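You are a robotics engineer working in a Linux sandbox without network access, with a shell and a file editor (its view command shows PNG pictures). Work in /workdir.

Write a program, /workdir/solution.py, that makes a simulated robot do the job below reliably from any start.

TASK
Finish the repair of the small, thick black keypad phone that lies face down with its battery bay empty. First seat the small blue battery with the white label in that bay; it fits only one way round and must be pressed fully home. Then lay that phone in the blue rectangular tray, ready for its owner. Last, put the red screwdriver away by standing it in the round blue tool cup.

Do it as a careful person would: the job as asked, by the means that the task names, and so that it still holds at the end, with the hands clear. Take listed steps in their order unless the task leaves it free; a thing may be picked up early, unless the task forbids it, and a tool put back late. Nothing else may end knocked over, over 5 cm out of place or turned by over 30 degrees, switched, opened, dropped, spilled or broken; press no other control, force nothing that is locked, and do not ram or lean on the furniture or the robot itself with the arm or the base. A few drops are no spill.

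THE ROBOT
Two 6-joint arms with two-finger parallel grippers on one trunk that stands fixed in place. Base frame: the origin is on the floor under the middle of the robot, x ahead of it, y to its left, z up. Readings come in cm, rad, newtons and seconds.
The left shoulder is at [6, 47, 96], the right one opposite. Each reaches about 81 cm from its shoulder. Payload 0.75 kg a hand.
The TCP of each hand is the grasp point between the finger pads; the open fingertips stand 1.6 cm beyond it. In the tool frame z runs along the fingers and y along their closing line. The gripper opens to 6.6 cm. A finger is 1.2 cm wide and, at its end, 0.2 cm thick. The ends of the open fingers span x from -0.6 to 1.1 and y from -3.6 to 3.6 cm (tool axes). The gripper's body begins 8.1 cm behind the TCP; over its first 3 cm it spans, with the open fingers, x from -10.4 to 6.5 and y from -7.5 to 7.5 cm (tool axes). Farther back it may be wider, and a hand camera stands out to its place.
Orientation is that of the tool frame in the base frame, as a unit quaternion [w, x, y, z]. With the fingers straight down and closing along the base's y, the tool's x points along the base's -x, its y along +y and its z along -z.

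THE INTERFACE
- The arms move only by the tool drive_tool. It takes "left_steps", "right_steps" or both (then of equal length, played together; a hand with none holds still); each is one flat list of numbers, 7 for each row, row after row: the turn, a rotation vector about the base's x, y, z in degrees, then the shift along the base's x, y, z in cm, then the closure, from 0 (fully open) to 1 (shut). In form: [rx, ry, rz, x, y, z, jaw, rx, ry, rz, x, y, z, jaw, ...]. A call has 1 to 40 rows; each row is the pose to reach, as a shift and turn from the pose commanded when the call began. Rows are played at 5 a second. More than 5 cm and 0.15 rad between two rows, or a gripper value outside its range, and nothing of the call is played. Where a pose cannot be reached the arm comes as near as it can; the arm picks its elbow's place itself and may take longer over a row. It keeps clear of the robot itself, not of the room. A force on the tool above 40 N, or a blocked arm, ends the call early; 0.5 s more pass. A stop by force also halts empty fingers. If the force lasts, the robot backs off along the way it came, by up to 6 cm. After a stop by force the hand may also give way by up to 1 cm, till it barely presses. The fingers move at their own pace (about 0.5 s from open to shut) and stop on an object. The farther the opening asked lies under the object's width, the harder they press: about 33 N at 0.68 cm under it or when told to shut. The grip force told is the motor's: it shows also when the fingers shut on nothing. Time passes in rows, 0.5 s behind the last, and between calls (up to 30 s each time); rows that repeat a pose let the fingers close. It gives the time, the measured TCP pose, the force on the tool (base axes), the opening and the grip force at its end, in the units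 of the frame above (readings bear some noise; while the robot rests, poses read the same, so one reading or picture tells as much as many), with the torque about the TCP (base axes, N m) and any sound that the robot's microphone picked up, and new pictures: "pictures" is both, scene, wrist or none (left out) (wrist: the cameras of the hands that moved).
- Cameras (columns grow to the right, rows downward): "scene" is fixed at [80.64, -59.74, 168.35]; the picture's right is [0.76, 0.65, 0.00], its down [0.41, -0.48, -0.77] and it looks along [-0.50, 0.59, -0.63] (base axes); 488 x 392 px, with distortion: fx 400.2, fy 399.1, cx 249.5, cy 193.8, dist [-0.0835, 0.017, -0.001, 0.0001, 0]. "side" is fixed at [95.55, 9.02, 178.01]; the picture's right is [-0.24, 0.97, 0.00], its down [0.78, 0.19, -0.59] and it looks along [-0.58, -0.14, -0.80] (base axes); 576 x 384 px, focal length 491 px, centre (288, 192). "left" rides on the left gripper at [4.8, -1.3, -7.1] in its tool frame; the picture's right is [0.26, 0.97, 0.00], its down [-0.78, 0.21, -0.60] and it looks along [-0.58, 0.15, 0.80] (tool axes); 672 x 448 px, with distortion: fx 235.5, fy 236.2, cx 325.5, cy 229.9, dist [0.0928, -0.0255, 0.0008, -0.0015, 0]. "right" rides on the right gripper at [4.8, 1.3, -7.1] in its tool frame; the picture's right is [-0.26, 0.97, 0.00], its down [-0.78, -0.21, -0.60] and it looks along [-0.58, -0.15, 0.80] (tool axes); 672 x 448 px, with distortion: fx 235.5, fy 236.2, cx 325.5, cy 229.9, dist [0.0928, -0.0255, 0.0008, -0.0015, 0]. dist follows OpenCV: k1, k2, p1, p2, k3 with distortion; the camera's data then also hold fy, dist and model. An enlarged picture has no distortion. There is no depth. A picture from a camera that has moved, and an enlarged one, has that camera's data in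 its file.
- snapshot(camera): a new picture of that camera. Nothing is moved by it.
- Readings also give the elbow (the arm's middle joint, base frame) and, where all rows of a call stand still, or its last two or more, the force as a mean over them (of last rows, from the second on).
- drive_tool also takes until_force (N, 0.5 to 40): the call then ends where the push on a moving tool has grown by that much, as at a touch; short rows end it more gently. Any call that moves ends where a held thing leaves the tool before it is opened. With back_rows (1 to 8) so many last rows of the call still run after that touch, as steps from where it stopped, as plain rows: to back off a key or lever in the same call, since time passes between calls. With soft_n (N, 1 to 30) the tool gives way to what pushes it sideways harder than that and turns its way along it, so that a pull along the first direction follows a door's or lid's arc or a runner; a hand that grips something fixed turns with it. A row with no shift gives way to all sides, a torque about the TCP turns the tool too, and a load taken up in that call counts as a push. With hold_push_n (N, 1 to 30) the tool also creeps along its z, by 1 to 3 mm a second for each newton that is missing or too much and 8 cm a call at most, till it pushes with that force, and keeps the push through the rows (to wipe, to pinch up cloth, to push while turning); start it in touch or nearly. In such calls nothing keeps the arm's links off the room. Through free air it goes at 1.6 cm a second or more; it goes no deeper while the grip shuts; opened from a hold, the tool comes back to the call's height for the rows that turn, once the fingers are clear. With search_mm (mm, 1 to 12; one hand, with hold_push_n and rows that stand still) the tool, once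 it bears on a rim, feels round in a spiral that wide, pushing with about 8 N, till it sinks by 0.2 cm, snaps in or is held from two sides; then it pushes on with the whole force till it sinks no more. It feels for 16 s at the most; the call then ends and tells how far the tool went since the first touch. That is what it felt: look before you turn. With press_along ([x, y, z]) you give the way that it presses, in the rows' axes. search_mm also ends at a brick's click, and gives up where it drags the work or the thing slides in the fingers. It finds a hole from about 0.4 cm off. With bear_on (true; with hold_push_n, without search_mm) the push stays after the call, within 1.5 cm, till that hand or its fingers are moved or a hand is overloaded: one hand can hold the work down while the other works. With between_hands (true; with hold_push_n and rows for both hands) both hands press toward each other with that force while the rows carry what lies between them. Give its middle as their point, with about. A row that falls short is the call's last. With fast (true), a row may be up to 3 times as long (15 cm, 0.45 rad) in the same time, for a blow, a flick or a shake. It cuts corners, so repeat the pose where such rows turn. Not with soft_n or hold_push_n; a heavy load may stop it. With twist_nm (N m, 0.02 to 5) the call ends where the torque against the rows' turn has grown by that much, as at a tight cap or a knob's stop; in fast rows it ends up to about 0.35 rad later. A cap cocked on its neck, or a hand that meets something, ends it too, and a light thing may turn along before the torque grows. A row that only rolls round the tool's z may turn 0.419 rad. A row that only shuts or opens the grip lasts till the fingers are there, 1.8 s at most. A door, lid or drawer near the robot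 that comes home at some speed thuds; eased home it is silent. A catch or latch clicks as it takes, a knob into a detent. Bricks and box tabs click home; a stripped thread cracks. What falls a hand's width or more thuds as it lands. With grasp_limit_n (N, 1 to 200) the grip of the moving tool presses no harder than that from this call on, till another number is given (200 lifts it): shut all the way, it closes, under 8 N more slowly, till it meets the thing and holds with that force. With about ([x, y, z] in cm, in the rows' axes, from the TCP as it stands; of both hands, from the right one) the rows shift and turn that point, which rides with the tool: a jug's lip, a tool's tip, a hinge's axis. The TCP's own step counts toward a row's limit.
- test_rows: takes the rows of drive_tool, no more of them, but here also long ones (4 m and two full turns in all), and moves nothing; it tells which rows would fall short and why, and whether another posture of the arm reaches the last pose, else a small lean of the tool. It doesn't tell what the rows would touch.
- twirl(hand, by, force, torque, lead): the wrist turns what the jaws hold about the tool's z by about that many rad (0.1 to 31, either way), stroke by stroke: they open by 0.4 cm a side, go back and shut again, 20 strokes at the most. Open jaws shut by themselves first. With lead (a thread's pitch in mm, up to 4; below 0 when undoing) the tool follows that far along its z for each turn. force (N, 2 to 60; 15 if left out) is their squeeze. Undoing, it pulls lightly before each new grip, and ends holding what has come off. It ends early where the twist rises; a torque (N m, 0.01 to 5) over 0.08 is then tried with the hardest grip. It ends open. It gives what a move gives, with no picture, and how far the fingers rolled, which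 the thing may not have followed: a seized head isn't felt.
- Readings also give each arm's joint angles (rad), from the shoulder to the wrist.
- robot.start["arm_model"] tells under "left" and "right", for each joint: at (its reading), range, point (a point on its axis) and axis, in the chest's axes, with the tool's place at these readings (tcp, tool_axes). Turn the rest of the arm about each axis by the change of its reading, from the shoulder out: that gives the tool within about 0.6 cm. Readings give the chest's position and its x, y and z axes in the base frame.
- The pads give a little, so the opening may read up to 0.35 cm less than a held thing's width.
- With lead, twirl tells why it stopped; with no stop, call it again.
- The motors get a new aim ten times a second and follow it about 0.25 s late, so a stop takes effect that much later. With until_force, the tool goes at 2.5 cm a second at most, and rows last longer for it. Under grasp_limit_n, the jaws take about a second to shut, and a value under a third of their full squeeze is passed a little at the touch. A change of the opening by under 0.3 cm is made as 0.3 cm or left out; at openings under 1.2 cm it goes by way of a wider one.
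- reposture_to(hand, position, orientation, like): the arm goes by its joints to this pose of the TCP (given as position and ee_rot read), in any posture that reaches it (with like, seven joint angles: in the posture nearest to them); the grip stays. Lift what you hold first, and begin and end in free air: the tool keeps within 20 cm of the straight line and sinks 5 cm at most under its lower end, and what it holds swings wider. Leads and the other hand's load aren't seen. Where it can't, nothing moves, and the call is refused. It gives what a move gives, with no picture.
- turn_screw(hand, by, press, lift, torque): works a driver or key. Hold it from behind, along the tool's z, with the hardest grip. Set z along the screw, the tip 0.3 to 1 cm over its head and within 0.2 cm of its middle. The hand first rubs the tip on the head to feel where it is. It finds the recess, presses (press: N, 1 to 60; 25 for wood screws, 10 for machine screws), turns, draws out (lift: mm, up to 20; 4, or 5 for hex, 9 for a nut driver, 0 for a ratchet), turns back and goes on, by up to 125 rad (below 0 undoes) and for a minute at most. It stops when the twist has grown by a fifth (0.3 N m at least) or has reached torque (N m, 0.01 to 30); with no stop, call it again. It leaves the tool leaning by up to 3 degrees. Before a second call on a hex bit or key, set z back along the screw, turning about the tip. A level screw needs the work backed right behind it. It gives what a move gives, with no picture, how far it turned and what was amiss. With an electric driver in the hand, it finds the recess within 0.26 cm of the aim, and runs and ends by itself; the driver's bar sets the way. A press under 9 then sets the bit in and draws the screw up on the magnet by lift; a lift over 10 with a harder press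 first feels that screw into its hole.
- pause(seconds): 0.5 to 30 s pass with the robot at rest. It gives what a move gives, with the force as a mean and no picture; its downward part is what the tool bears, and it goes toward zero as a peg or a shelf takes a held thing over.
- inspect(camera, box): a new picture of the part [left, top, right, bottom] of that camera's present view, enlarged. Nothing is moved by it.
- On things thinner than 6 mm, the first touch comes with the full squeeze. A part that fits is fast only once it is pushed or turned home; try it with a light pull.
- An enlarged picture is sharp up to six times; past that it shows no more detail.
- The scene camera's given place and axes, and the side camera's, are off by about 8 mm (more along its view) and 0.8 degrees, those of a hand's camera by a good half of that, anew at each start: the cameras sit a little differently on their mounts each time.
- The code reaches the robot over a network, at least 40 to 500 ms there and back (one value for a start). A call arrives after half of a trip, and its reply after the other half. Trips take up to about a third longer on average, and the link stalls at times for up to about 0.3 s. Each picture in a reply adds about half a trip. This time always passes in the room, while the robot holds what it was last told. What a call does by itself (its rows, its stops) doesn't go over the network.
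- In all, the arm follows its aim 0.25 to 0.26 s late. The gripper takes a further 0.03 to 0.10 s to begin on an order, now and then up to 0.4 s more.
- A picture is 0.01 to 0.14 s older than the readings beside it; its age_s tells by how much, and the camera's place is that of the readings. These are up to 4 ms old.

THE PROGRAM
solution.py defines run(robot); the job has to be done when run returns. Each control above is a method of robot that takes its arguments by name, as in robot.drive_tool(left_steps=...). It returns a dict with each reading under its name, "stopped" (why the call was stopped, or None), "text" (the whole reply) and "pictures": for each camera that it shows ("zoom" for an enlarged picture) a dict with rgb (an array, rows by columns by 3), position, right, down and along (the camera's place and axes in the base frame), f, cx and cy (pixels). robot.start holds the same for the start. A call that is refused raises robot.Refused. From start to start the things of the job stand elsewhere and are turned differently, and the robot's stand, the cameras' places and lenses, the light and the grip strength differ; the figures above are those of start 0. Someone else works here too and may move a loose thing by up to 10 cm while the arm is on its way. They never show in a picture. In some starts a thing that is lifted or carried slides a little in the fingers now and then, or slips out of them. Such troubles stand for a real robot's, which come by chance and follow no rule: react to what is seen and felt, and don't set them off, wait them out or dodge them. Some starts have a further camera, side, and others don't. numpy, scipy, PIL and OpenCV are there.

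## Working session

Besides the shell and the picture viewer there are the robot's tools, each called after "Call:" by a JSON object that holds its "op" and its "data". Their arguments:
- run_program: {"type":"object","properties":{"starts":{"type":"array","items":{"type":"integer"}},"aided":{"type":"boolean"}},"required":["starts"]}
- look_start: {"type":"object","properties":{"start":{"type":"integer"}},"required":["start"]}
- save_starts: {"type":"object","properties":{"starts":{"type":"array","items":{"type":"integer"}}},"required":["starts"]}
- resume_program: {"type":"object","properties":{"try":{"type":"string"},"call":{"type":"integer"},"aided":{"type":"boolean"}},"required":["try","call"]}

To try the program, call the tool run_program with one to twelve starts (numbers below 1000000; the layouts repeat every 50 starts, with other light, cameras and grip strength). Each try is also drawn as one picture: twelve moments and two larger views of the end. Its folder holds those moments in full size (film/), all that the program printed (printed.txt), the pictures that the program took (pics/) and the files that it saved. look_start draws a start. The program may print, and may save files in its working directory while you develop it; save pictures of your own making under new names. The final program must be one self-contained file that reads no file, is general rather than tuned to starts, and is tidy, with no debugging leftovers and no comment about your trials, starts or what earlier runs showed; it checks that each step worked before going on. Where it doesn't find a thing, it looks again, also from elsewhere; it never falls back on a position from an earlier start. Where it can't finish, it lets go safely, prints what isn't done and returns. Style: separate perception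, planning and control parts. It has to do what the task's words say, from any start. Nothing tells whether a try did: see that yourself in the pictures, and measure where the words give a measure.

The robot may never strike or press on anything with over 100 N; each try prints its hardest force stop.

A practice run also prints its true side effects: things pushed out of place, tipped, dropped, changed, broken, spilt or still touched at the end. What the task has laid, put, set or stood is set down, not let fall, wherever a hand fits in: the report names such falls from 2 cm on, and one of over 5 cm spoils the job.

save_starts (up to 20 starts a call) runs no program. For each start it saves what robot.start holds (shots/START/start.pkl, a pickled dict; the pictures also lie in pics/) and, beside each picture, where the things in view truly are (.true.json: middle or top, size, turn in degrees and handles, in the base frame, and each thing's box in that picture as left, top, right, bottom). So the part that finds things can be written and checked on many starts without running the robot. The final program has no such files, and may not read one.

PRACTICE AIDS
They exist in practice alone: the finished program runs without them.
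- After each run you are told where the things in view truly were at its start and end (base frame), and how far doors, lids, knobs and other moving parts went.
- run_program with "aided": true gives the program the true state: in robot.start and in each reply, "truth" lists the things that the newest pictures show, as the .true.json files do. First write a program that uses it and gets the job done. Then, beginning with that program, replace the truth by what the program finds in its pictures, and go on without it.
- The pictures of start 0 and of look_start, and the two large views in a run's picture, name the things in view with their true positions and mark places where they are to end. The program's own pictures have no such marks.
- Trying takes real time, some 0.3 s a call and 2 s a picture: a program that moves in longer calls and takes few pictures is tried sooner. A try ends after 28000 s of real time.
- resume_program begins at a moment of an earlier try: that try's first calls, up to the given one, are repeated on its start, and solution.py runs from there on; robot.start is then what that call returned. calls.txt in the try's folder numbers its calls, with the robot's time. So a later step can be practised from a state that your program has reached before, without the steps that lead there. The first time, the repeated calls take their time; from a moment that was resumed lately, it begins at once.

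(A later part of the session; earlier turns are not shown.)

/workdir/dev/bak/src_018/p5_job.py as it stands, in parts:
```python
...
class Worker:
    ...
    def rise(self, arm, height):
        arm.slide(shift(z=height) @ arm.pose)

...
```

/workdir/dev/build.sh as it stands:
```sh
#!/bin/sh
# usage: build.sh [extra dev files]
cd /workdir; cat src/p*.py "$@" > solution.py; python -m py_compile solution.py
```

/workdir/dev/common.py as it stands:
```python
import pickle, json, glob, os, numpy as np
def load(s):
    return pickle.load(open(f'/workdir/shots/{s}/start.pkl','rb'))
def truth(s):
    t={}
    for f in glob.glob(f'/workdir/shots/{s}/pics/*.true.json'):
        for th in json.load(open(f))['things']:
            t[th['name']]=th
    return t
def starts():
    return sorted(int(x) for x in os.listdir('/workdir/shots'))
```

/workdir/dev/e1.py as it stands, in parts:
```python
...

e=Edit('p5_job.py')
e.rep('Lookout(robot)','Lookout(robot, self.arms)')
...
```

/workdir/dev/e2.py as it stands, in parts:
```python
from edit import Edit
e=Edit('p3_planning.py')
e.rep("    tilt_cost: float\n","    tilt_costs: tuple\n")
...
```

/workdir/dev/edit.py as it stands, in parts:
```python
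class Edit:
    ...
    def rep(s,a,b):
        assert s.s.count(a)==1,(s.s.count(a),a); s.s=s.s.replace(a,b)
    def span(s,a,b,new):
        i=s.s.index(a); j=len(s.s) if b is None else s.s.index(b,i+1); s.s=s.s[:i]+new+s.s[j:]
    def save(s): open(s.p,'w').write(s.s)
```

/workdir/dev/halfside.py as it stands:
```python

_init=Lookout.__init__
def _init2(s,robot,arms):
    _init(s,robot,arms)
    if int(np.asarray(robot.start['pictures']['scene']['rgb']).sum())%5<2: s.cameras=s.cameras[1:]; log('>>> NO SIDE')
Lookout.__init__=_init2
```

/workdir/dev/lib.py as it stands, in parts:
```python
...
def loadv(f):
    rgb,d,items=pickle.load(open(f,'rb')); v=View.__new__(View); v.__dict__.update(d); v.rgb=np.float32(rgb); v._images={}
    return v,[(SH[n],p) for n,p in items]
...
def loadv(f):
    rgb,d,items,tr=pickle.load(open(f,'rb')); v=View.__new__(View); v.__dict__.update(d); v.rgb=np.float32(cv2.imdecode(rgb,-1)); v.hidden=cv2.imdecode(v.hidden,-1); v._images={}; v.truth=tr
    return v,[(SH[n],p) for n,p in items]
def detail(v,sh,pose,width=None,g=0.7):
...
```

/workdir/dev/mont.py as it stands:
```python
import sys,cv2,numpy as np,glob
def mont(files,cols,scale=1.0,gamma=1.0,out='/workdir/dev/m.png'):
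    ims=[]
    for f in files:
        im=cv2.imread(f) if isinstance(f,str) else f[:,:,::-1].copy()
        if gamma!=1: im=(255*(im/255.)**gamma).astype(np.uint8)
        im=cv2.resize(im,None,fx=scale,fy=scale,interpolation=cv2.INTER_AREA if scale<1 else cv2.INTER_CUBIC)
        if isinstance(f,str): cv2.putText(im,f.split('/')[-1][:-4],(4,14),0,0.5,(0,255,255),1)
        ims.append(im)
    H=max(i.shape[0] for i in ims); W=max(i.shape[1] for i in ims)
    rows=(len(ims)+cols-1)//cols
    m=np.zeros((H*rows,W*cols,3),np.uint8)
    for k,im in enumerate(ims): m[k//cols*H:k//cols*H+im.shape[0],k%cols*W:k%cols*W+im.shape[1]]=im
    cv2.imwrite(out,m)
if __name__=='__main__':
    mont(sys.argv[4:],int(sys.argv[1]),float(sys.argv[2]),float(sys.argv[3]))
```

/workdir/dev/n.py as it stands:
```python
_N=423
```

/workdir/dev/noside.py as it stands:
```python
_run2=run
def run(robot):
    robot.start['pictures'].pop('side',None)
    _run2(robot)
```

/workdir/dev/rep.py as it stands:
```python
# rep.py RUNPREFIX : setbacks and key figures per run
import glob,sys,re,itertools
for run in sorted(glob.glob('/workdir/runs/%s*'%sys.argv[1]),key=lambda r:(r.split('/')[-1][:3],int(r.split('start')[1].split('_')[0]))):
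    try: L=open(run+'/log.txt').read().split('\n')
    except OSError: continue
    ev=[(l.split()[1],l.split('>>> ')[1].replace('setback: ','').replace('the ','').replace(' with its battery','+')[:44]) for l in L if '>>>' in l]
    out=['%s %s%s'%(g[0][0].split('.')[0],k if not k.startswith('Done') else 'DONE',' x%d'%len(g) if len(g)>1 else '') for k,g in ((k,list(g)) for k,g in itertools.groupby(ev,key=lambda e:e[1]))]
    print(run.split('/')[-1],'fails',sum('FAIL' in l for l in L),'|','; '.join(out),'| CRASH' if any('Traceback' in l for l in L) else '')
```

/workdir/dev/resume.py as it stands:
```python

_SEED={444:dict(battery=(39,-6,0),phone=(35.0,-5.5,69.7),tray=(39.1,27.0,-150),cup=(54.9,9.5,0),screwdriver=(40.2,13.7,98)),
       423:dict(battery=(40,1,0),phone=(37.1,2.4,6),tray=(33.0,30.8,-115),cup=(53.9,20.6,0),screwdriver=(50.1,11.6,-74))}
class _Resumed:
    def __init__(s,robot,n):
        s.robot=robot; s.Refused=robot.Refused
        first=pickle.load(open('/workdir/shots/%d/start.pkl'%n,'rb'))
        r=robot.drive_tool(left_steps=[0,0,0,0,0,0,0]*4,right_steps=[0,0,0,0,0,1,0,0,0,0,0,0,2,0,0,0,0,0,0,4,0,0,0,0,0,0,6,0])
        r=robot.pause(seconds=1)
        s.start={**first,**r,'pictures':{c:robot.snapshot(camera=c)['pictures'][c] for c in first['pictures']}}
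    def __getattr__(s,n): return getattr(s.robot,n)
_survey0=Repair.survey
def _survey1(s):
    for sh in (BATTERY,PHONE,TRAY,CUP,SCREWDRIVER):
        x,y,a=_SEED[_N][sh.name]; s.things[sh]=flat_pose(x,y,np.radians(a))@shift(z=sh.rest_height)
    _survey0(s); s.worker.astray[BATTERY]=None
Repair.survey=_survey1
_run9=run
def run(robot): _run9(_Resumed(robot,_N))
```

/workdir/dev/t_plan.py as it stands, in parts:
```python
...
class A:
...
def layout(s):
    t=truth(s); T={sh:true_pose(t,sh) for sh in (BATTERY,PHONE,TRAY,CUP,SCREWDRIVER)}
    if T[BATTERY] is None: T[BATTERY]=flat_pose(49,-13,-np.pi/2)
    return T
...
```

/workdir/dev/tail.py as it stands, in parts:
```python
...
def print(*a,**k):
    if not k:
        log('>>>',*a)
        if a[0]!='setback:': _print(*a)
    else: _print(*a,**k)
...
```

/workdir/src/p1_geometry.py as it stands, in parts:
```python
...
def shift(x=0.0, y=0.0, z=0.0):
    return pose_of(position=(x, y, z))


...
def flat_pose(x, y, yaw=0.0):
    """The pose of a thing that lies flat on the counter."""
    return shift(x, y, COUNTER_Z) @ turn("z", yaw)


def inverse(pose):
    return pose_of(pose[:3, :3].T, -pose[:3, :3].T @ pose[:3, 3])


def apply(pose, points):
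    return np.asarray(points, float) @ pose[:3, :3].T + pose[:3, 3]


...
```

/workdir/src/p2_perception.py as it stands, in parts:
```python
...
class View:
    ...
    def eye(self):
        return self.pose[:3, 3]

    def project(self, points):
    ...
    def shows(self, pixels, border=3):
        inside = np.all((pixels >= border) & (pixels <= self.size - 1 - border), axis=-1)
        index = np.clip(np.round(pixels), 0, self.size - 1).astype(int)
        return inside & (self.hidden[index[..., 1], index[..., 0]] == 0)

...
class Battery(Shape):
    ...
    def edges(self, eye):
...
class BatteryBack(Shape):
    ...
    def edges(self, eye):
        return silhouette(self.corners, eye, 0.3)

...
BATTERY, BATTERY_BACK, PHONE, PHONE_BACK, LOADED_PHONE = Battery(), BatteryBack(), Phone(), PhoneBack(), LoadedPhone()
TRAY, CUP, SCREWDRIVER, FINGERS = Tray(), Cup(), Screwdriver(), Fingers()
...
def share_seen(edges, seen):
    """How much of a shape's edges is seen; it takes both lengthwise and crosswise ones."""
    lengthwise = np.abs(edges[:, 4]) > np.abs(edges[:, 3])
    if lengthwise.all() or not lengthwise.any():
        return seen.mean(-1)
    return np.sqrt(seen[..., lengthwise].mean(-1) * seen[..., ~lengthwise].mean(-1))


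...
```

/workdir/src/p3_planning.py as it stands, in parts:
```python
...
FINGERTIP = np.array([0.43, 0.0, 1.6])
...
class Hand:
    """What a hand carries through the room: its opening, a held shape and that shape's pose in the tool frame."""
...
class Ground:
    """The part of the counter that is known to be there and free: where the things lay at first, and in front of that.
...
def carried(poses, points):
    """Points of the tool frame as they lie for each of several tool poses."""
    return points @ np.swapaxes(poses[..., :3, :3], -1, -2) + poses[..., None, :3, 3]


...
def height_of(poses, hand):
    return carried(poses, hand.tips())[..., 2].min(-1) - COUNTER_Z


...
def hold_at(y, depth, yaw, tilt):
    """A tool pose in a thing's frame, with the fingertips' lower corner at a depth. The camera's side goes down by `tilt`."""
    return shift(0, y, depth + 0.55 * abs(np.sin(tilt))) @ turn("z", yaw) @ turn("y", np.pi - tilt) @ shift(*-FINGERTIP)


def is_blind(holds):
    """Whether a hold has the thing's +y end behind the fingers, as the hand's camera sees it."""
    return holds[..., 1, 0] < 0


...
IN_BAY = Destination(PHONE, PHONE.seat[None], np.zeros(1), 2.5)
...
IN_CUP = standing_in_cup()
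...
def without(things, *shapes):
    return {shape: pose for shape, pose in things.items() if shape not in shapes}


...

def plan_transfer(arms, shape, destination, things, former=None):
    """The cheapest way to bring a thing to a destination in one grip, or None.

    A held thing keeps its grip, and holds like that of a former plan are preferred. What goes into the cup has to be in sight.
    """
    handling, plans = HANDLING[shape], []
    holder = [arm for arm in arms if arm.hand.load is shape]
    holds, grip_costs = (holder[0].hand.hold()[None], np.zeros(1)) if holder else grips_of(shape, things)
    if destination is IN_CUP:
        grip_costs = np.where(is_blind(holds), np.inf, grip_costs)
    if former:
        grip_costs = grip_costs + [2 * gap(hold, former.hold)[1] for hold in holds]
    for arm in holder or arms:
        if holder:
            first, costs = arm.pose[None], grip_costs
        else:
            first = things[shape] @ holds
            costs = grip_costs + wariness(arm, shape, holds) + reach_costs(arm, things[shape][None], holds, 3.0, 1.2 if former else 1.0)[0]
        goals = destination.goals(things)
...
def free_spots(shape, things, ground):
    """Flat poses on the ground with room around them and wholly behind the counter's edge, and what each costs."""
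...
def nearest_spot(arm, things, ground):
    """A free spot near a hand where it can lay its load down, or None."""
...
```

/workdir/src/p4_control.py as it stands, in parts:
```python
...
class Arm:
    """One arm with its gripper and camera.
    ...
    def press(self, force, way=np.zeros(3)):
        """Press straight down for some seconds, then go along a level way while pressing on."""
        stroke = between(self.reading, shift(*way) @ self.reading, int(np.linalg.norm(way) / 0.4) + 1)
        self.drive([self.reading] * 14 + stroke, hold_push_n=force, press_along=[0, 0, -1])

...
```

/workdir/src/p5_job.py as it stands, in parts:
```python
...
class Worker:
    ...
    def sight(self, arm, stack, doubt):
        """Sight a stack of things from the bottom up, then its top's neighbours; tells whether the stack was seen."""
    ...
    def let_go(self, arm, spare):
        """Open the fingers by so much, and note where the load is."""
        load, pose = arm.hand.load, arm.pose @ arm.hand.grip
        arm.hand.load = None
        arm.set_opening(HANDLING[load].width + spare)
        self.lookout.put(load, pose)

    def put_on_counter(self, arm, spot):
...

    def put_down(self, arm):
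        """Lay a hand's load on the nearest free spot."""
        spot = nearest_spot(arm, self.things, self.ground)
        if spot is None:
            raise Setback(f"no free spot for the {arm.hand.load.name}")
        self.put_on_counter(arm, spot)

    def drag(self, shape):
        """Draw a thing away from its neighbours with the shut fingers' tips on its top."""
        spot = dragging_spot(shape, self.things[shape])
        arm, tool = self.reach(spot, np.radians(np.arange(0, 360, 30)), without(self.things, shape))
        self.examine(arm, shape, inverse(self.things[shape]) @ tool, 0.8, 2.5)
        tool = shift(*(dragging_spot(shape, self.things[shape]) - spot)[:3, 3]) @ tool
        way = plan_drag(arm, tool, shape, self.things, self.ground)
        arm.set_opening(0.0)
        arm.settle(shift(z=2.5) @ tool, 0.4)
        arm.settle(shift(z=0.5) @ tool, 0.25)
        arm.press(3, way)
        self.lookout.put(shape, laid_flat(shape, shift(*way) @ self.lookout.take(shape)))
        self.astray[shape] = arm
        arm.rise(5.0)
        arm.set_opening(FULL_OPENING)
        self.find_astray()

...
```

```bash
cd /workdir/runs/047_start444; cut -c1-170 log.txt | grep -v -E "slide|lean|watch|FORCE|v..._(Cup|Tray)" | sed -n 8,100p
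```

```text
  8  151.2   travel right [35.7  -8.17 97.83] err [-0.35 -0.31 -0.15] 0.4 q [ 0.93  0.58  1.12 -0.03  1.34  0.29]
  9  151.2 v002_PhoneB doubt 2.4476424025816117 sup 0.96 seen 0.85 delta [ 0.15  0.09 -0.03  0.5  -0.84  0.27] 
 10  151.2 v003_Batter doubt 2.5004057072282513 sup 1.00 seen 1.00 delta [ 1.7   0.23 -0.44  0.66 -0.28 -0.28] 
 10  151.2 PLAN battery right cost 3.8 y -2.4 tilt 12 roll 0 cam +1 goal tilt 12
 11  154.2   viewpoint ['phone', 'battery'] [-6.53 -2.18  5.14]
 12  156.4   travel right [34.8  -7.72 98.33] err [ 0.24  0.21 -0.44] 0.4 q [ 0.96  0.53  1.21 -0.05  1.2   0.33]
 13  156.4 v004_PhoneB doubt 2.410491869068695 sup 1.00 seen 0.89 delta [-0.   -0.02 -0.04  0.1  -0.36 -0.06] 
 14  156.4 v005_Batter doubt 2.488149506760313 sup 1.00 seen 1.00 delta [-0.02  0.01  0.05  0.31  0.28 -0.  ] 
 18  156.4 PLAN battery right cost 3.9 y -2.4 tilt 12 roll 0 cam +1 goal tilt 12
 19  159.1   viewpoint ['phone', 'battery'] [-5.51 -2.76  2.  ]
 20  160.8   travel right [35.84 -8.37 95.22] err [-0.1   0.    0.15] 0.5 q [ 0.93  0.54  1.29 -0.04  1.11  0.31]
 21  160.8 v008_PhoneB doubt 0.8322065160538945 sup 0.88 seen 0.79 delta [ 0.02 -0.03  0.02 -0.26  0.27 -0.23] 
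 22  160.8 v009_Batter doubt 0.8591161467364655 sup 1.00 seen 1.00 delta [ 0.01 -0.02 -0.01 -0.17 -0.38  0.09] 
 26  170.7   settle [ 0.01  0.05 -0.06] 0.2 h 2.27
 30  176.4   settle [ 0.07  0.07 -0.33] 0.3 h 1.12
 31  176.4 v010_Batter doubt 0.3 sup 1.00 seen 0.78 delta [ 0.02 -0.02  0.07 -0.06 -0.06  0.06] 
 32  177.9   settle [-0.03 -0.05  0.07] 0.4 h 1.57
 33  179.5   GRIP 3.77
 35  181.5 v011_held sup 1.00 seen 0.62 delta [-0.01  0.06  0.01 -0.   -0.04  0.1 ]
 35  181.5   viewpoint ['phone'] [-1.68  6.71  2.2 ]
 36  187.0   travel right [37.05 -0.17 95.01] err [-0.1  -0.08  1.08] 1.8 q [ 1.07  0.97  0.53 -0.23  1.61  1.41]
 37  187.0 v012_Phone doubt 2.291121659847881 sup 0.99 seen 0.71 delta [-0.1   0.05 -0.05  0.2   1.69  0.46] 
 37  187.0 PLAN battery right cost 0.2 y -2.4 tilt 12 roll -0 cam +1 goal tilt 12
 38  187.0 v013_held sup 1.00 seen 0.62 delta [-0.07  0.04  0.02 -0.01 -0.   -0.07]
 38  187.0   viewpoint ['phone'] [-2.66  5.31  1.5 ]
 39  189.5   travel right [36.16 -1.4  94.29] err [ 0.13  0.   -0.6 ] 0.5 q [ 1.06  0.92  0.71 -0.21  1.5   1.42]
 40  189.5 v014_Phone doubt 0.6 sup 0.92 seen 0.68 delta [-0.06  0.    0.04 -0.19 -0.13 -0.27] 
 44  199.3   settle [-0.02 -0.1  -0.02] 0.4 h 1.93
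 48  204.8   settle [-0.07  0.04 -0.02] 0.2 h 1.72
 49  204.8 v015_held sup 1.00 seen 0.62 delta [-0.01 -0.01 -0.06 -0.    0.11  0.05]
 50  204.8 v016_Phone doubt 0.3 sup 0.81 seen 0.28 delta [ 0.04 -1.11  0.11  0.32 -0.33  0.04] 
 54  211.0   settle [0.02 0.1  0.01] 0.3 h 1.33
 55  211.0 v017_held sup 1.00 seen 0.62 delta [-0.   -0.02  0.05 -0.06 -0.11 -0.08]
 56  211.0 v018_Phone_FAIL doubt 0.3
 59  211.0 v019_Phone_FAIL doubt 2.0
 60  211.0 v020_Phone_FAIL doubt 2.0
 61  211.0 v021_Phone_FAIL doubt 2.0
 61  211.0 >>> setback: the phone is lost from sight
 62  219.6   viewpoint ['phone'] [-3.35  6.71  2.2 ]
 63  223.3   travel right [36.46 -0.43 94.99] err [ 0.08 -0.16  0.41] 0.5 q [ 1.06  0.94  0.6  -0.2   1.57  1.41]
 64  223.3 v022_Phone doubt 2.272306909431688 sup 0.97 seen 0.69 delta [ 0.04  0.96 -0.09 -0.21  0.41  0.34] 
 64  223.3 PLAN battery right cost 0.2 y -2.4 tilt 12 roll -0 cam +1 goal tilt 12
 65  223.3 v023_held sup 1.00 seen 0.62 delta [ 0.01  0.04 -0.01 -0.03  0.06 -0.06]
 65  223.3   viewpoint ['phone'] [-2.66  5.31  1.5 ]
 66  225.8   travel right [36.31 -1.42 94.3 ] err [ 0.05 -0.1  -0.74] 0.5 q [ 1.06  0.92  0.71 -0.21  1.5   1.41]
 67  225.8 v024_Phone doubt 0.6 sup 0.93 seen 0.67 delta [-0.06 -0.01  0.   -0.11 -0.05 -0.21] 
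 70  234.2   settle [-0.05  0.1  -0.02] 0.4 h 1.92
 74  239.6   settle [0.07 0.05 0.16] 0.2 h 1.91
 75  239.6 v025_held sup 1.00 seen 0.62 delta [ 0.02 -0.01 -0.   -0.06 -0.07  0.08]
 76  239.6 v026_Phone_FAIL doubt 0.3
 78  239.6 v027_Phone_FAIL doubt 2.0
 80  239.6 v028_Phone_FAIL doubt 2.0
 81  239.6 v029_Phone_FAIL doubt 2.0
 82  239.6 v030_Phone_FAIL doubt 2.0
 82  239.6 >>> setback: the phone is lost from sight
 83  248.9 >>> setback: no free spot for the battery
 83  248.9   viewpoint ['phone'] [-3.35  6.71  2.2 ]
 84  252.8   travel right [35.56 -0.11 95.  ] err [-0.19 -0.14  0.42] 0.4 q [ 1.08  0.93  0.62 -0.21  1.56  1.43]
 85  252.8 v031_Phone doubt 2.284173497968237 sup 0.99 seen 0.66 delta [ 0.04 -0.01 -0.01  0.05  0.06  0.09] 
 85  252.8 PLAN battery right cost 0.2 y -2.4 tilt 12 roll -0 cam +1 goal tilt 12
 86  252.8 v032_held sup 1.00 seen 0.62 delta [-0.01 -0.04 -0.09 -1.75 -0.18  0.08]
 86  252.8   viewpoint ['phone'] [-2.66  5.31  1.5 ]
 87  255.0   travel right [36.32 -1.46 94.31] err [ 0.17  0.01 -0.64] 0.4 q [ 1.04  0.93  0.68 -0.18  1.52  1.4 ]
 88  255.0 v033_Phone doubt 0.6 sup 0.95 seen 0.69 delta [-0.04  0.02  0.02 -0.07 -0.01  0.02] 
 89  260.7   settle [-0.05 -0.02  0.03] 0.4 h 1.96
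 92  264.8   settle [ 0.01  0.06 -0.03] 0.3 h 1.67
 93  264.8 v034_held sup 1.00 seen 0.62 delta [-0.02  0.03  0.01 -0.04  0.07  0.06]
 94  264.8 v035_Phone_FAIL doubt 0.3
 96  264.8 v036_Phone_FAIL doubt 2.0
 97  264.8 v037_Phone_FAIL doubt 2.0
 99  264.8 v038_Phone_FAIL doubt 2.0
100  264.8 v039_Phone_FAIL doubt 2.0
101  264.8 v040_Phone_FAIL doubt 2.0
101  264.8 >>> setback: the phone is lost from sight
102  276.2   viewpoint ['phone'] [-3.35  6.71  2.2 ]
103  280.0   travel right [35.61 -0.08 95.  ] err [-0.02 -0.02  1.03] 0.8 q [ 1.07  0.95  0.57 -0.18  1.6   1.41]
104  280.0 v041_Phone doubt 2.365677020673496 sup 1.00 seen 0.68 delta [ 0.08 -0.01  0.    0.12 -0.04  0.06] 
104  280.0 PLAN battery right cost 0.2 y -2.4 tilt 10 roll -0 cam +1 goal tilt 10
105  280.0 v042_held sup 1.00 seen 0.62 delta [ 0.03 -0.01 -0.03  0.01 -0.08  0.01]
105  280.0   viewpoint ['phone'] [-2.66  5.31  1.5 ]
106  282.4   travel right [36.34 -1.43 94.34] err [ 0.1   0.01 -0.78] 0.4 q [ 1.05  0.93  0.68 -0.18  1.52  1.4 ]
107  282.4 v043_Phone doubt 0.6 sup 0.95 seen 0.68 delta [-0.08 -0.02  0.01 -0.15  0.05 -0.07] 
108  288.1   settle [-0.09 -0.06 -0.09] 0.5 h 1.80
109  289.5   settle [-0.07  0.06  0.01] 0.1 h 1.71
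110  289.5 v044_held sup 1.00 seen 0.62 delta [-0.02 -0.   -0.    0.04 -0.04  0.01]
111  289.5 v045_Phone_FAIL doubt 0.3
113  289.5 v046_Phone_FAIL doubt 2.0
114  289.5 v047_Phone_FAIL doubt 2.0
116  289.5 v048_Phone_FAIL doubt 2.0
117  289.5 v049_Phone_FAIL doubt 2.0
117  289.5 >>> setback: the phone is lost from sight
118  299.4 >>> setback: no free spot for the battery
118  299.4   viewpoint ['phone'] [-3.35  6.71  2.2 ]
```

```bash
cd /workdir/dev; cat > t_444.py <<'EOF'
from lib import *
R='/workdir/runs/047_start444/'
ims=[]
for n in ('v014','v016','v018','v026'):
    v,it=loadv(glob.glob(R+n+'*')[0]); ims.append(cv2.resize(detail(v,*it[0]),(560,420)))
mont(ims,2)
import t_plan,common
from t_plan import A,layout
d=common.load(444); arm=A(d,'right'); T=layout(444); g=Ground(T)
T2={BATTERY:flat_pose(39.5,-6.9,np.radians(127)),PHONE:flat_pose(35.2,-5.3,np.radians(70)),TRAY:T[TRAY],CUP:T[CUP],SCREWDRIVER:T[SCREWDRIVER]}
for G in (g,Ground(T2)):
    s,c=free_spots(BATTERY,without(T2,BATTERY),G); print(len(s),G.low,G.high)
EOF
python t_444.py
```

```text
544 [ 29.   -19.95] [47.2  35.38]
266 [ 29.   -10.38] [46.75 35.38]
```

View /workdir/dev/m.png

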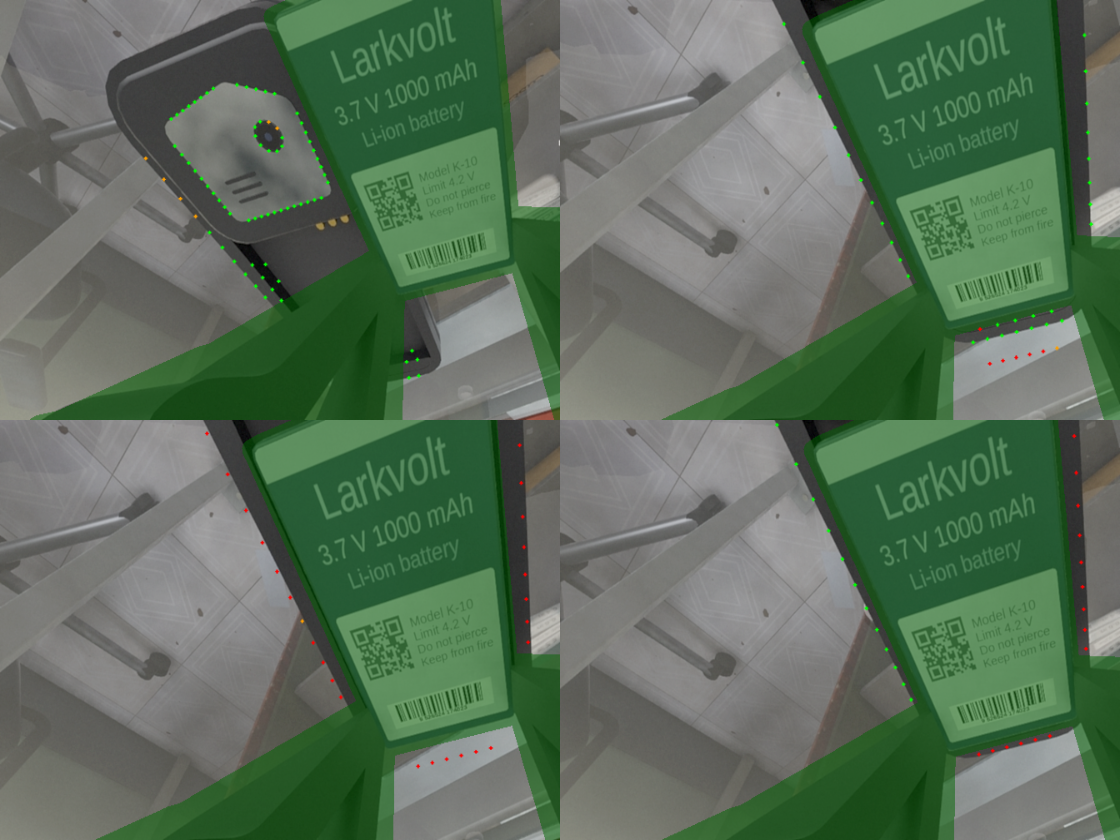

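```bash
cd /workdir/dev; cat > t_bayview.py <<'EOF'
from lib import *
import common
d=common.load(0)
class R: start=d
for side in ('right',):
  arm=Arm(R,side)
  for yaw in (np.pi/2,-np.pi/2):
    for y in (-2.4,-1.3,0,1.3,2.4):
      row=[]
      for tilt in range(-30,40,6):
        h=hold_at(y,0.1,yaw,np.radians(tilt)); arm.hand=Hand(3.8,BATTERY,inverse(h)); eye=arm.eye()
        tool=shift(z=0.6)@PHONE.seat@h; e=PHONE.edges(apply(tool,eye.eye))
        s=eye.shows(eye.project(apply(inverse(tool),e[:,:3])),3)
        row.append('%.2f/%.1f'%(share_seen(e,s),s[(e[:,1]>2.5)&(e[:,2]>1.5)].mean()))
      print('cam %+d y %4.1f'%(np.sign(h[1,0]),y),' '.join(row))
EOF
python t_bayview.py; grep -h "PLAN battery" ../runs/03[1-7]*/log.txt ../runs/04[12]*/log.txt | awk '{print $9,$11,$15}' | sort | uniq -c | sort -k1 -n -r | head -30
```

```text
cam -1 y -2.4 0.65/1.0 0.66/1.0 0.67/1.0 0.67/1.0 0.67/1.0 0.59/0.9 0.56/0.8 0.53/0.8 0.52/0.7 0.50/0.7 0.49/0.7 0.29/0.6
cam -1 y -1.3 0.60/1.0 0.68/1.0 0.68/1.0 0.68/1.0 0.68/1.0 0.68/1.0 0.56/0.8 0.56/0.8 0.55/0.8 0.53/0.7 0.45/0.7 0.37/0.6
cam -1 y  0.0 0.61/1.0 0.61/1.0 0.65/1.0 0.70/1.0 0.70/1.0 0.70/1.0 0.71/1.0 0.58/0.8 0.58/0.8 0.57/0.8 0.53/0.7 0.46/0.7
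cam -1 y  1.3 0.64/1.0 0.64/1.0 0.64/1.0 0.67/1.0 0.68/1.0 0.68/1.0 0.68/1.0 0.69/0.9 0.60/0.8 0.59/0.8 0.56/0.7 0.49/0.7
cam -1 y  2.4 0.63/1.0 0.60/1.0 0.60/1.0 0.60/1.0 0.61/1.0 0.68/1.0 0.68/1.0 0.68/1.0 0.68/1.0 0.61/0.8 0.60/0.8 0.52/0.7
cam +1 y -2.4 0.39/0.3 0.29/0.1 0.17/0.0 0.17/0.0 0.16/0.0 0.16/0.0 0.16/0.0 0.16/0.0 0.16/0.0 0.16/0.0 0.00/0.0 0.06/0.0
cam +1 y -1.3 0.48/0.5 0.36/0.3 0.34/0.3 0.31/0.3 0.29/0.2 0.27/0.2 0.26/0.2 0.27/0.2 0.28/0.2 0.30/0.3 0.26/0.3 0.24/0.3
cam +1 y  0.0 0.61/0.9 0.53/0.8 0.45/0.7 0.42/0.6 0.39/0.5 0.37/0.5 0.36/0.4 0.36/0.4 0.40/0.5 0.35/0.6 0.39/0.6 0.40/0.7
cam +1 y  1.3 0.64/1.0 0.64/1.0 0.62/1.0 0.60/1.0 0.60/1.0 0.60/1.0 0.60/1.0 0.60/1.0 0.59/1.0 0.59/1.0 0.59/1.0 0.51/1.0
cam +1 y  2.4 0.61/1.0 0.63/1.0 0.63/1.0 0.63/1.0 0.64/1.0 0.64/1.0 0.63/1.0 0.57/1.0 0.57/1.0 0.57/1.0 0.57/1.0 0.48/1.0
    132 0.0 0 -1
     23 0.0 6 -1
     18 0.0 18 -1
     18 0.0 0 +1
     12 0.0 -6 +1
     11 0.0 -6 -1
      9 0.0 -18 +1
      9 -0.0 0 -1
      9 -0.0 -0 -1
      7 0.0 -12 +1
      6 0.1 0 -1
      6 0.0 6 +1
      6 0.0 12 -1
      6 0.0 -24 -1
      5 0.0 -18 -1
      5 0.0 -0 -1
      5 -0.1 -0 -1
      4 -2.4 12 +1
      3 0.1 -0 -1
      3 0.0 -30 -1
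      3 0.0 -0 +1
      3 -0.1 0 -1
      3 -0.0 -6 +1
      2 0.0 24 -1
      2 0.0 12 +1
      2 -0.0 18 -1
      2 -0.0 -6 -1
      2 -0.0 -12 +1
      2 -0.0 -0 +1
      1 0.1 -18 +1
```

```bash
cd /workdir/dev; cat > e.py <<'EOF'
from edit import Edit
e=Edit('p3_planning.py')
e.rep('''def plan_transfer(arms''','''def hides_the_way(holds, destination):
    """Whether a hold keeps the hand's camera from seeing the screwdriver's tip, or the phone's plate beyond the battery."""
    if destination is IN_BAY:
        return ~is_blind(holds) & (carried(holds, FINGERTIP[None])[:, 0, 1] < -0.9)
    return is_blind(holds) & (destination is IN_CUP)


def plan_transfer(arms''')
e.rep(" are preferred. What goes into the cup has to be in sight.\n"," are preferred.\n")
e.rep('''    if destination is IN_CUP:
        grip_costs = np.where(is_blind(holds), np.inf, grip_costs)
''','''    grip_costs = np.where(hides_the_way(holds, destination), np.inf, grip_costs)
''')
e.save()
e=Edit('p5_job.py')
e.span('    def put_down(self, arm):','    def drag(self','''    def put_down(self, arm):
        """Lay a hand's load on the nearest free spot; if there is none, gently on whatever is under it."""
        spot = nearest_spot(arm, self.things, self.ground)
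        if spot is not None:
            self.put_on_counter(arm, spot)
            return
        for _ in range(1 + int(height_of(arm.pose, arm.hand) / 3)):
            arm.press(2)
        self.astray[arm.hand.load] = arm
        self.let_go(arm, 1.4)
        arm.rise(3.0)

''')
e.save()
EOF
python e.py; sed -i 's/    _survey0(s); s.worker.astray\[BATTERY\]=None/    _survey0(s); s.worker.astray[BATTERY]=None; s.worker.ground=Ground({**s.things,BATTERY:flat_pose(44,-18,1.57)})/' resume.py; echo '_N=444' > n.py; cd ..; dev/build.sh dev/tail.py dev/noside.py dev/resume.py dev/n.py
```

```text
(no output)
```

Call:
{"op": "resume_program", "data": {"try": "042_start444", "call": 78}}

```text
start 444: the program ran to its end; ended at 445 s after 206 calls; force stops 0; side effects: none; picture: runs/049_start444/film.png
truly, at the start (base frame, cm): keypad phone middle [38.3, -0.1, 90.7], turned 79.0 degrees; blue parts tray middle [39.1, 27.0, 91.7], turned -150.0 degrees; red screwdriver middle [40.2, 13.7, 90.5], turned 98.0 degrees; blue tool cup middle [54.9, 9.5, 94.3], turned 15.0 degrees; swivel cap middle [46.0, 14.5, 90.6], turned to -0.0 degrees (shut 0.0, open 360.0); silver middle frame middle [54.6, 31.2, 90.3], turned -2.0 degrees; blue battery middle [44.0, -18.0, 90.3], turned -90.0 degrees; old screen middle [61.1, -36.5, 90.1], turned -91.0 degrees; white glue tube middle [62.0, -36.1, 91.4], turned -78.0 degrees; torch box lid middle [67.6, -46.6, 95.3], turned to -0.0 degrees (shut 0.0, open 105.0); head torch middle [67.5, -46.8, 92.3], turned -84.0 degrees; plum 6.5 inch screen guard middle [60.0, -26.4, 90.0], turned -77.0 degrees; clear torch box middle [67.6, -46.7, 92.3], turned -84.0 degrees
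truly, at the end (base frame, cm): keypad phone middle [39.1, 27.0, 91.1], turned -150.0 degrees; blue parts tray middle [39.1, 27.0, 91.7], turned -150.0 degrees; red screwdriver middle [57.3, 9.8, 95.9], turned 58.0 degrees; blue tool cup middle [54.9, 9.5, 94.3], turned 15.0 degrees; blue battery middle [38.4, 28.4, 91.5], turned -150.0 degrees; power button middle [38.4, 23.1, 91.1], slid to -0.0 (shut 0.0, open 0.1); silver middle frame middle [54.6, 31.2, 90.3], turned -2.0 degrees; old screen middle [61.1, -36.5, 90.1], turned -91.0 degrees; white glue tube middle [62.0, -36.1, 91.4], turned -78.0 degrees; plum 6.5 inch screen guard middle [60.0, -26.4, 90.0], turned -77.0 degrees
truly, parts that move: swivel cap turns from 0 (shut) to 360 (open) degrees: -0 at the start, -0 to 0.2 on the way, 0.2 at the end; torch box lid turns from 0 (shut) to 105 (open) degrees: -0 at the start, -0 to -0 on the way, -0 at the end; swivel cap turns from 0 (shut) to 360 (open) degrees: -0 at the start, -0 to -0 on the way, -0 at the end; swivel cap turns from 0 (shut) to 360 (open) degrees: 0 at the start, 0 to 0 on the way, 0 at the end; tweezers leg turns from 0 (shut) to 3 (open) degrees: 3 at the start, 3 to 3 on the way, 3 at the end; left board screw turns from 0 (shut) to 1080 (open) degrees: 0 at the start, 0 to 0 on the way, 0 at the end; power button slides from 0 (shut) to 1 (open) mm: -0 at the start, -0 to -0 on the way, -0 at the end; swivel cap turns from 0 (shut) to 360 (open) degrees: -0 at the start, -0 to -0 on the way, -0 at the end
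Done: the battery is home, the phone lies in the tray and the screwdriver stands in the cup.
```

```bash
cd /workdir/dev; python rep.py 049; grep -E "PLAN|detour|BAY" ../runs/049*/log.txt | head -20; grep -B12 -A3 "cup cannot be seen" ../runs/048*/log.txt | cut -c1-170
```

```text
049_start444 fails 0 | 178 grip missed battery; 363 screwdriver slipped out of fingers; 444 DONE 
 10  151.3 detour [ 44.5  -15.35  90.     0.     0.    30.  ] 4.405566755938383
 10  151.3 PLAN battery right cost 4.5 y 0.0 tilt 0 roll 11 cam +1 goal tilt 11
 18  162.9 PLAN battery right cost 4.9 y 0.0 tilt 0 roll 11 cam +1 goal tilt 11
 37  186.5 PLAN battery right cost 4.2 y -2.4 tilt -18 roll 0 cam -1 goal tilt 18
 45  195.5 PLAN battery right cost 4.3 y -2.4 tilt -18 roll 0 cam -1 goal tilt 18
 63  221.4 PLAN battery right cost 0.2 y -2.4 tilt -17 roll 0 cam -1 goal tilt 17
 85  251.9 BAY True [-0.   -0.03  0.13  0.07  0.56 -0.07]
 94  265.6 BAY True [ 0.01 -0.02  0.02  0.06  0.59 -0.07]
 94  265.6 PLAN phone with its battery left cost 3.4 y -0.2 tilt -18 roll 0 cam -1 goal tilt 18
103  286.2 PLAN phone with its battery left cost 4.0 y -0.2 tilt -18 roll 0 cam -1 goal tilt 18
117  304.2 PLAN phone with its battery left cost 2.4 y -0.3 tilt -18 roll 0 cam -1 goal tilt 18
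121  316.6 PLAN phone with its battery left cost 2.3 y -0.5 tilt -18 roll -0 cam -1 goal tilt 18
135  336.9 PLAN screwdriver left cost 2.7 y -4.4 tilt -6 roll 0 cam +1 goal tilt 76
141  346.7 PLAN screwdriver left cost 2.6 y -4.4 tilt -6 roll 0 cam +1 goal tilt 76
150  359.5 PLAN screwdriver left cost 1.5 y -4.5 tilt -4 roll -0 cam +1 goal tilt 78
154  364.7 PLAN screwdriver left cost 3.6 y -3.8 tilt 0 roll 0 cam +1 goal tilt 82
160  369.6 PLAN screwdriver left cost 3.6 y -3.8 tilt 0 roll 0 cam +1 goal tilt 82
172  385.1 PLAN screwdriver left cost 2.6 y -3.9 tilt -0 roll -0 cam +1 goal tilt 82
181  407.5 PLAN screwdriver left cost 2.0 y -4.1 tilt -3 roll -0 cam +1 goal tilt 79
290  578.3 v079_Cup doubt 2.0 sup 1.00 seen 1.00 delta [ 0.05 -0.02  0.04  0.01 -0.08 -0.  ] 
290  578.3   watch []
293  593.3   travel left [46.68 23.36 93.98] err [-0.1   0.09  0.02] 2.3 q [-0.43  0.54  1.31 -0.23  1.2  -1.77]
294  593.3 v080_held sup 0.88 seen 0.89 delta [-0.15  0.02  0.07  3.49 -0.   -0.4 ]
295  597.5     slide [ 0.12 -0.19  0.27] 0.5
295  597.5   settle [ 0.12 -0.19  0.27] 0.5 h 1.05
296  599.2     slide [-0.18  0.1  -0.33] 0.3
297  600.6     slide [-0.03  0.02  0.05] 0.2
297  600.6   settle [-0.03  0.02  0.05] 0.2 h 0.25
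298  601.8 LET GO
299  604.0     slide [-0.07  0.   -0.38] 0.5
300  609.6   travel left [ 25.    40.89 113.  ] err [ 0.68 -0.42  0.91] 2.4 q [-0.39 -0.28  1.54  0.07  1.85 -0.25]
300  609.6 >>> setback: the cup cannot be seen from near
302  609.6 v081_Cup doubt 2.0 sup 1.00 seen 1.00 delta [ 0.09 -0.06  0.12  0.15  0.21 -0.  ] 
302  609.6 PLAN screwdriver left cost 2.2 y -4.4 tilt -30 roll 0 cam +1 goal tilt 52
303  612.3   viewpoint ['screwdr'] [-2.14  0.    4.  ]
```

```bash
cd /workdir; cp -r src dev/bak/src_049; dev/build.sh dev/tail.py dev/halfside.py
```

```text
(no output)
```

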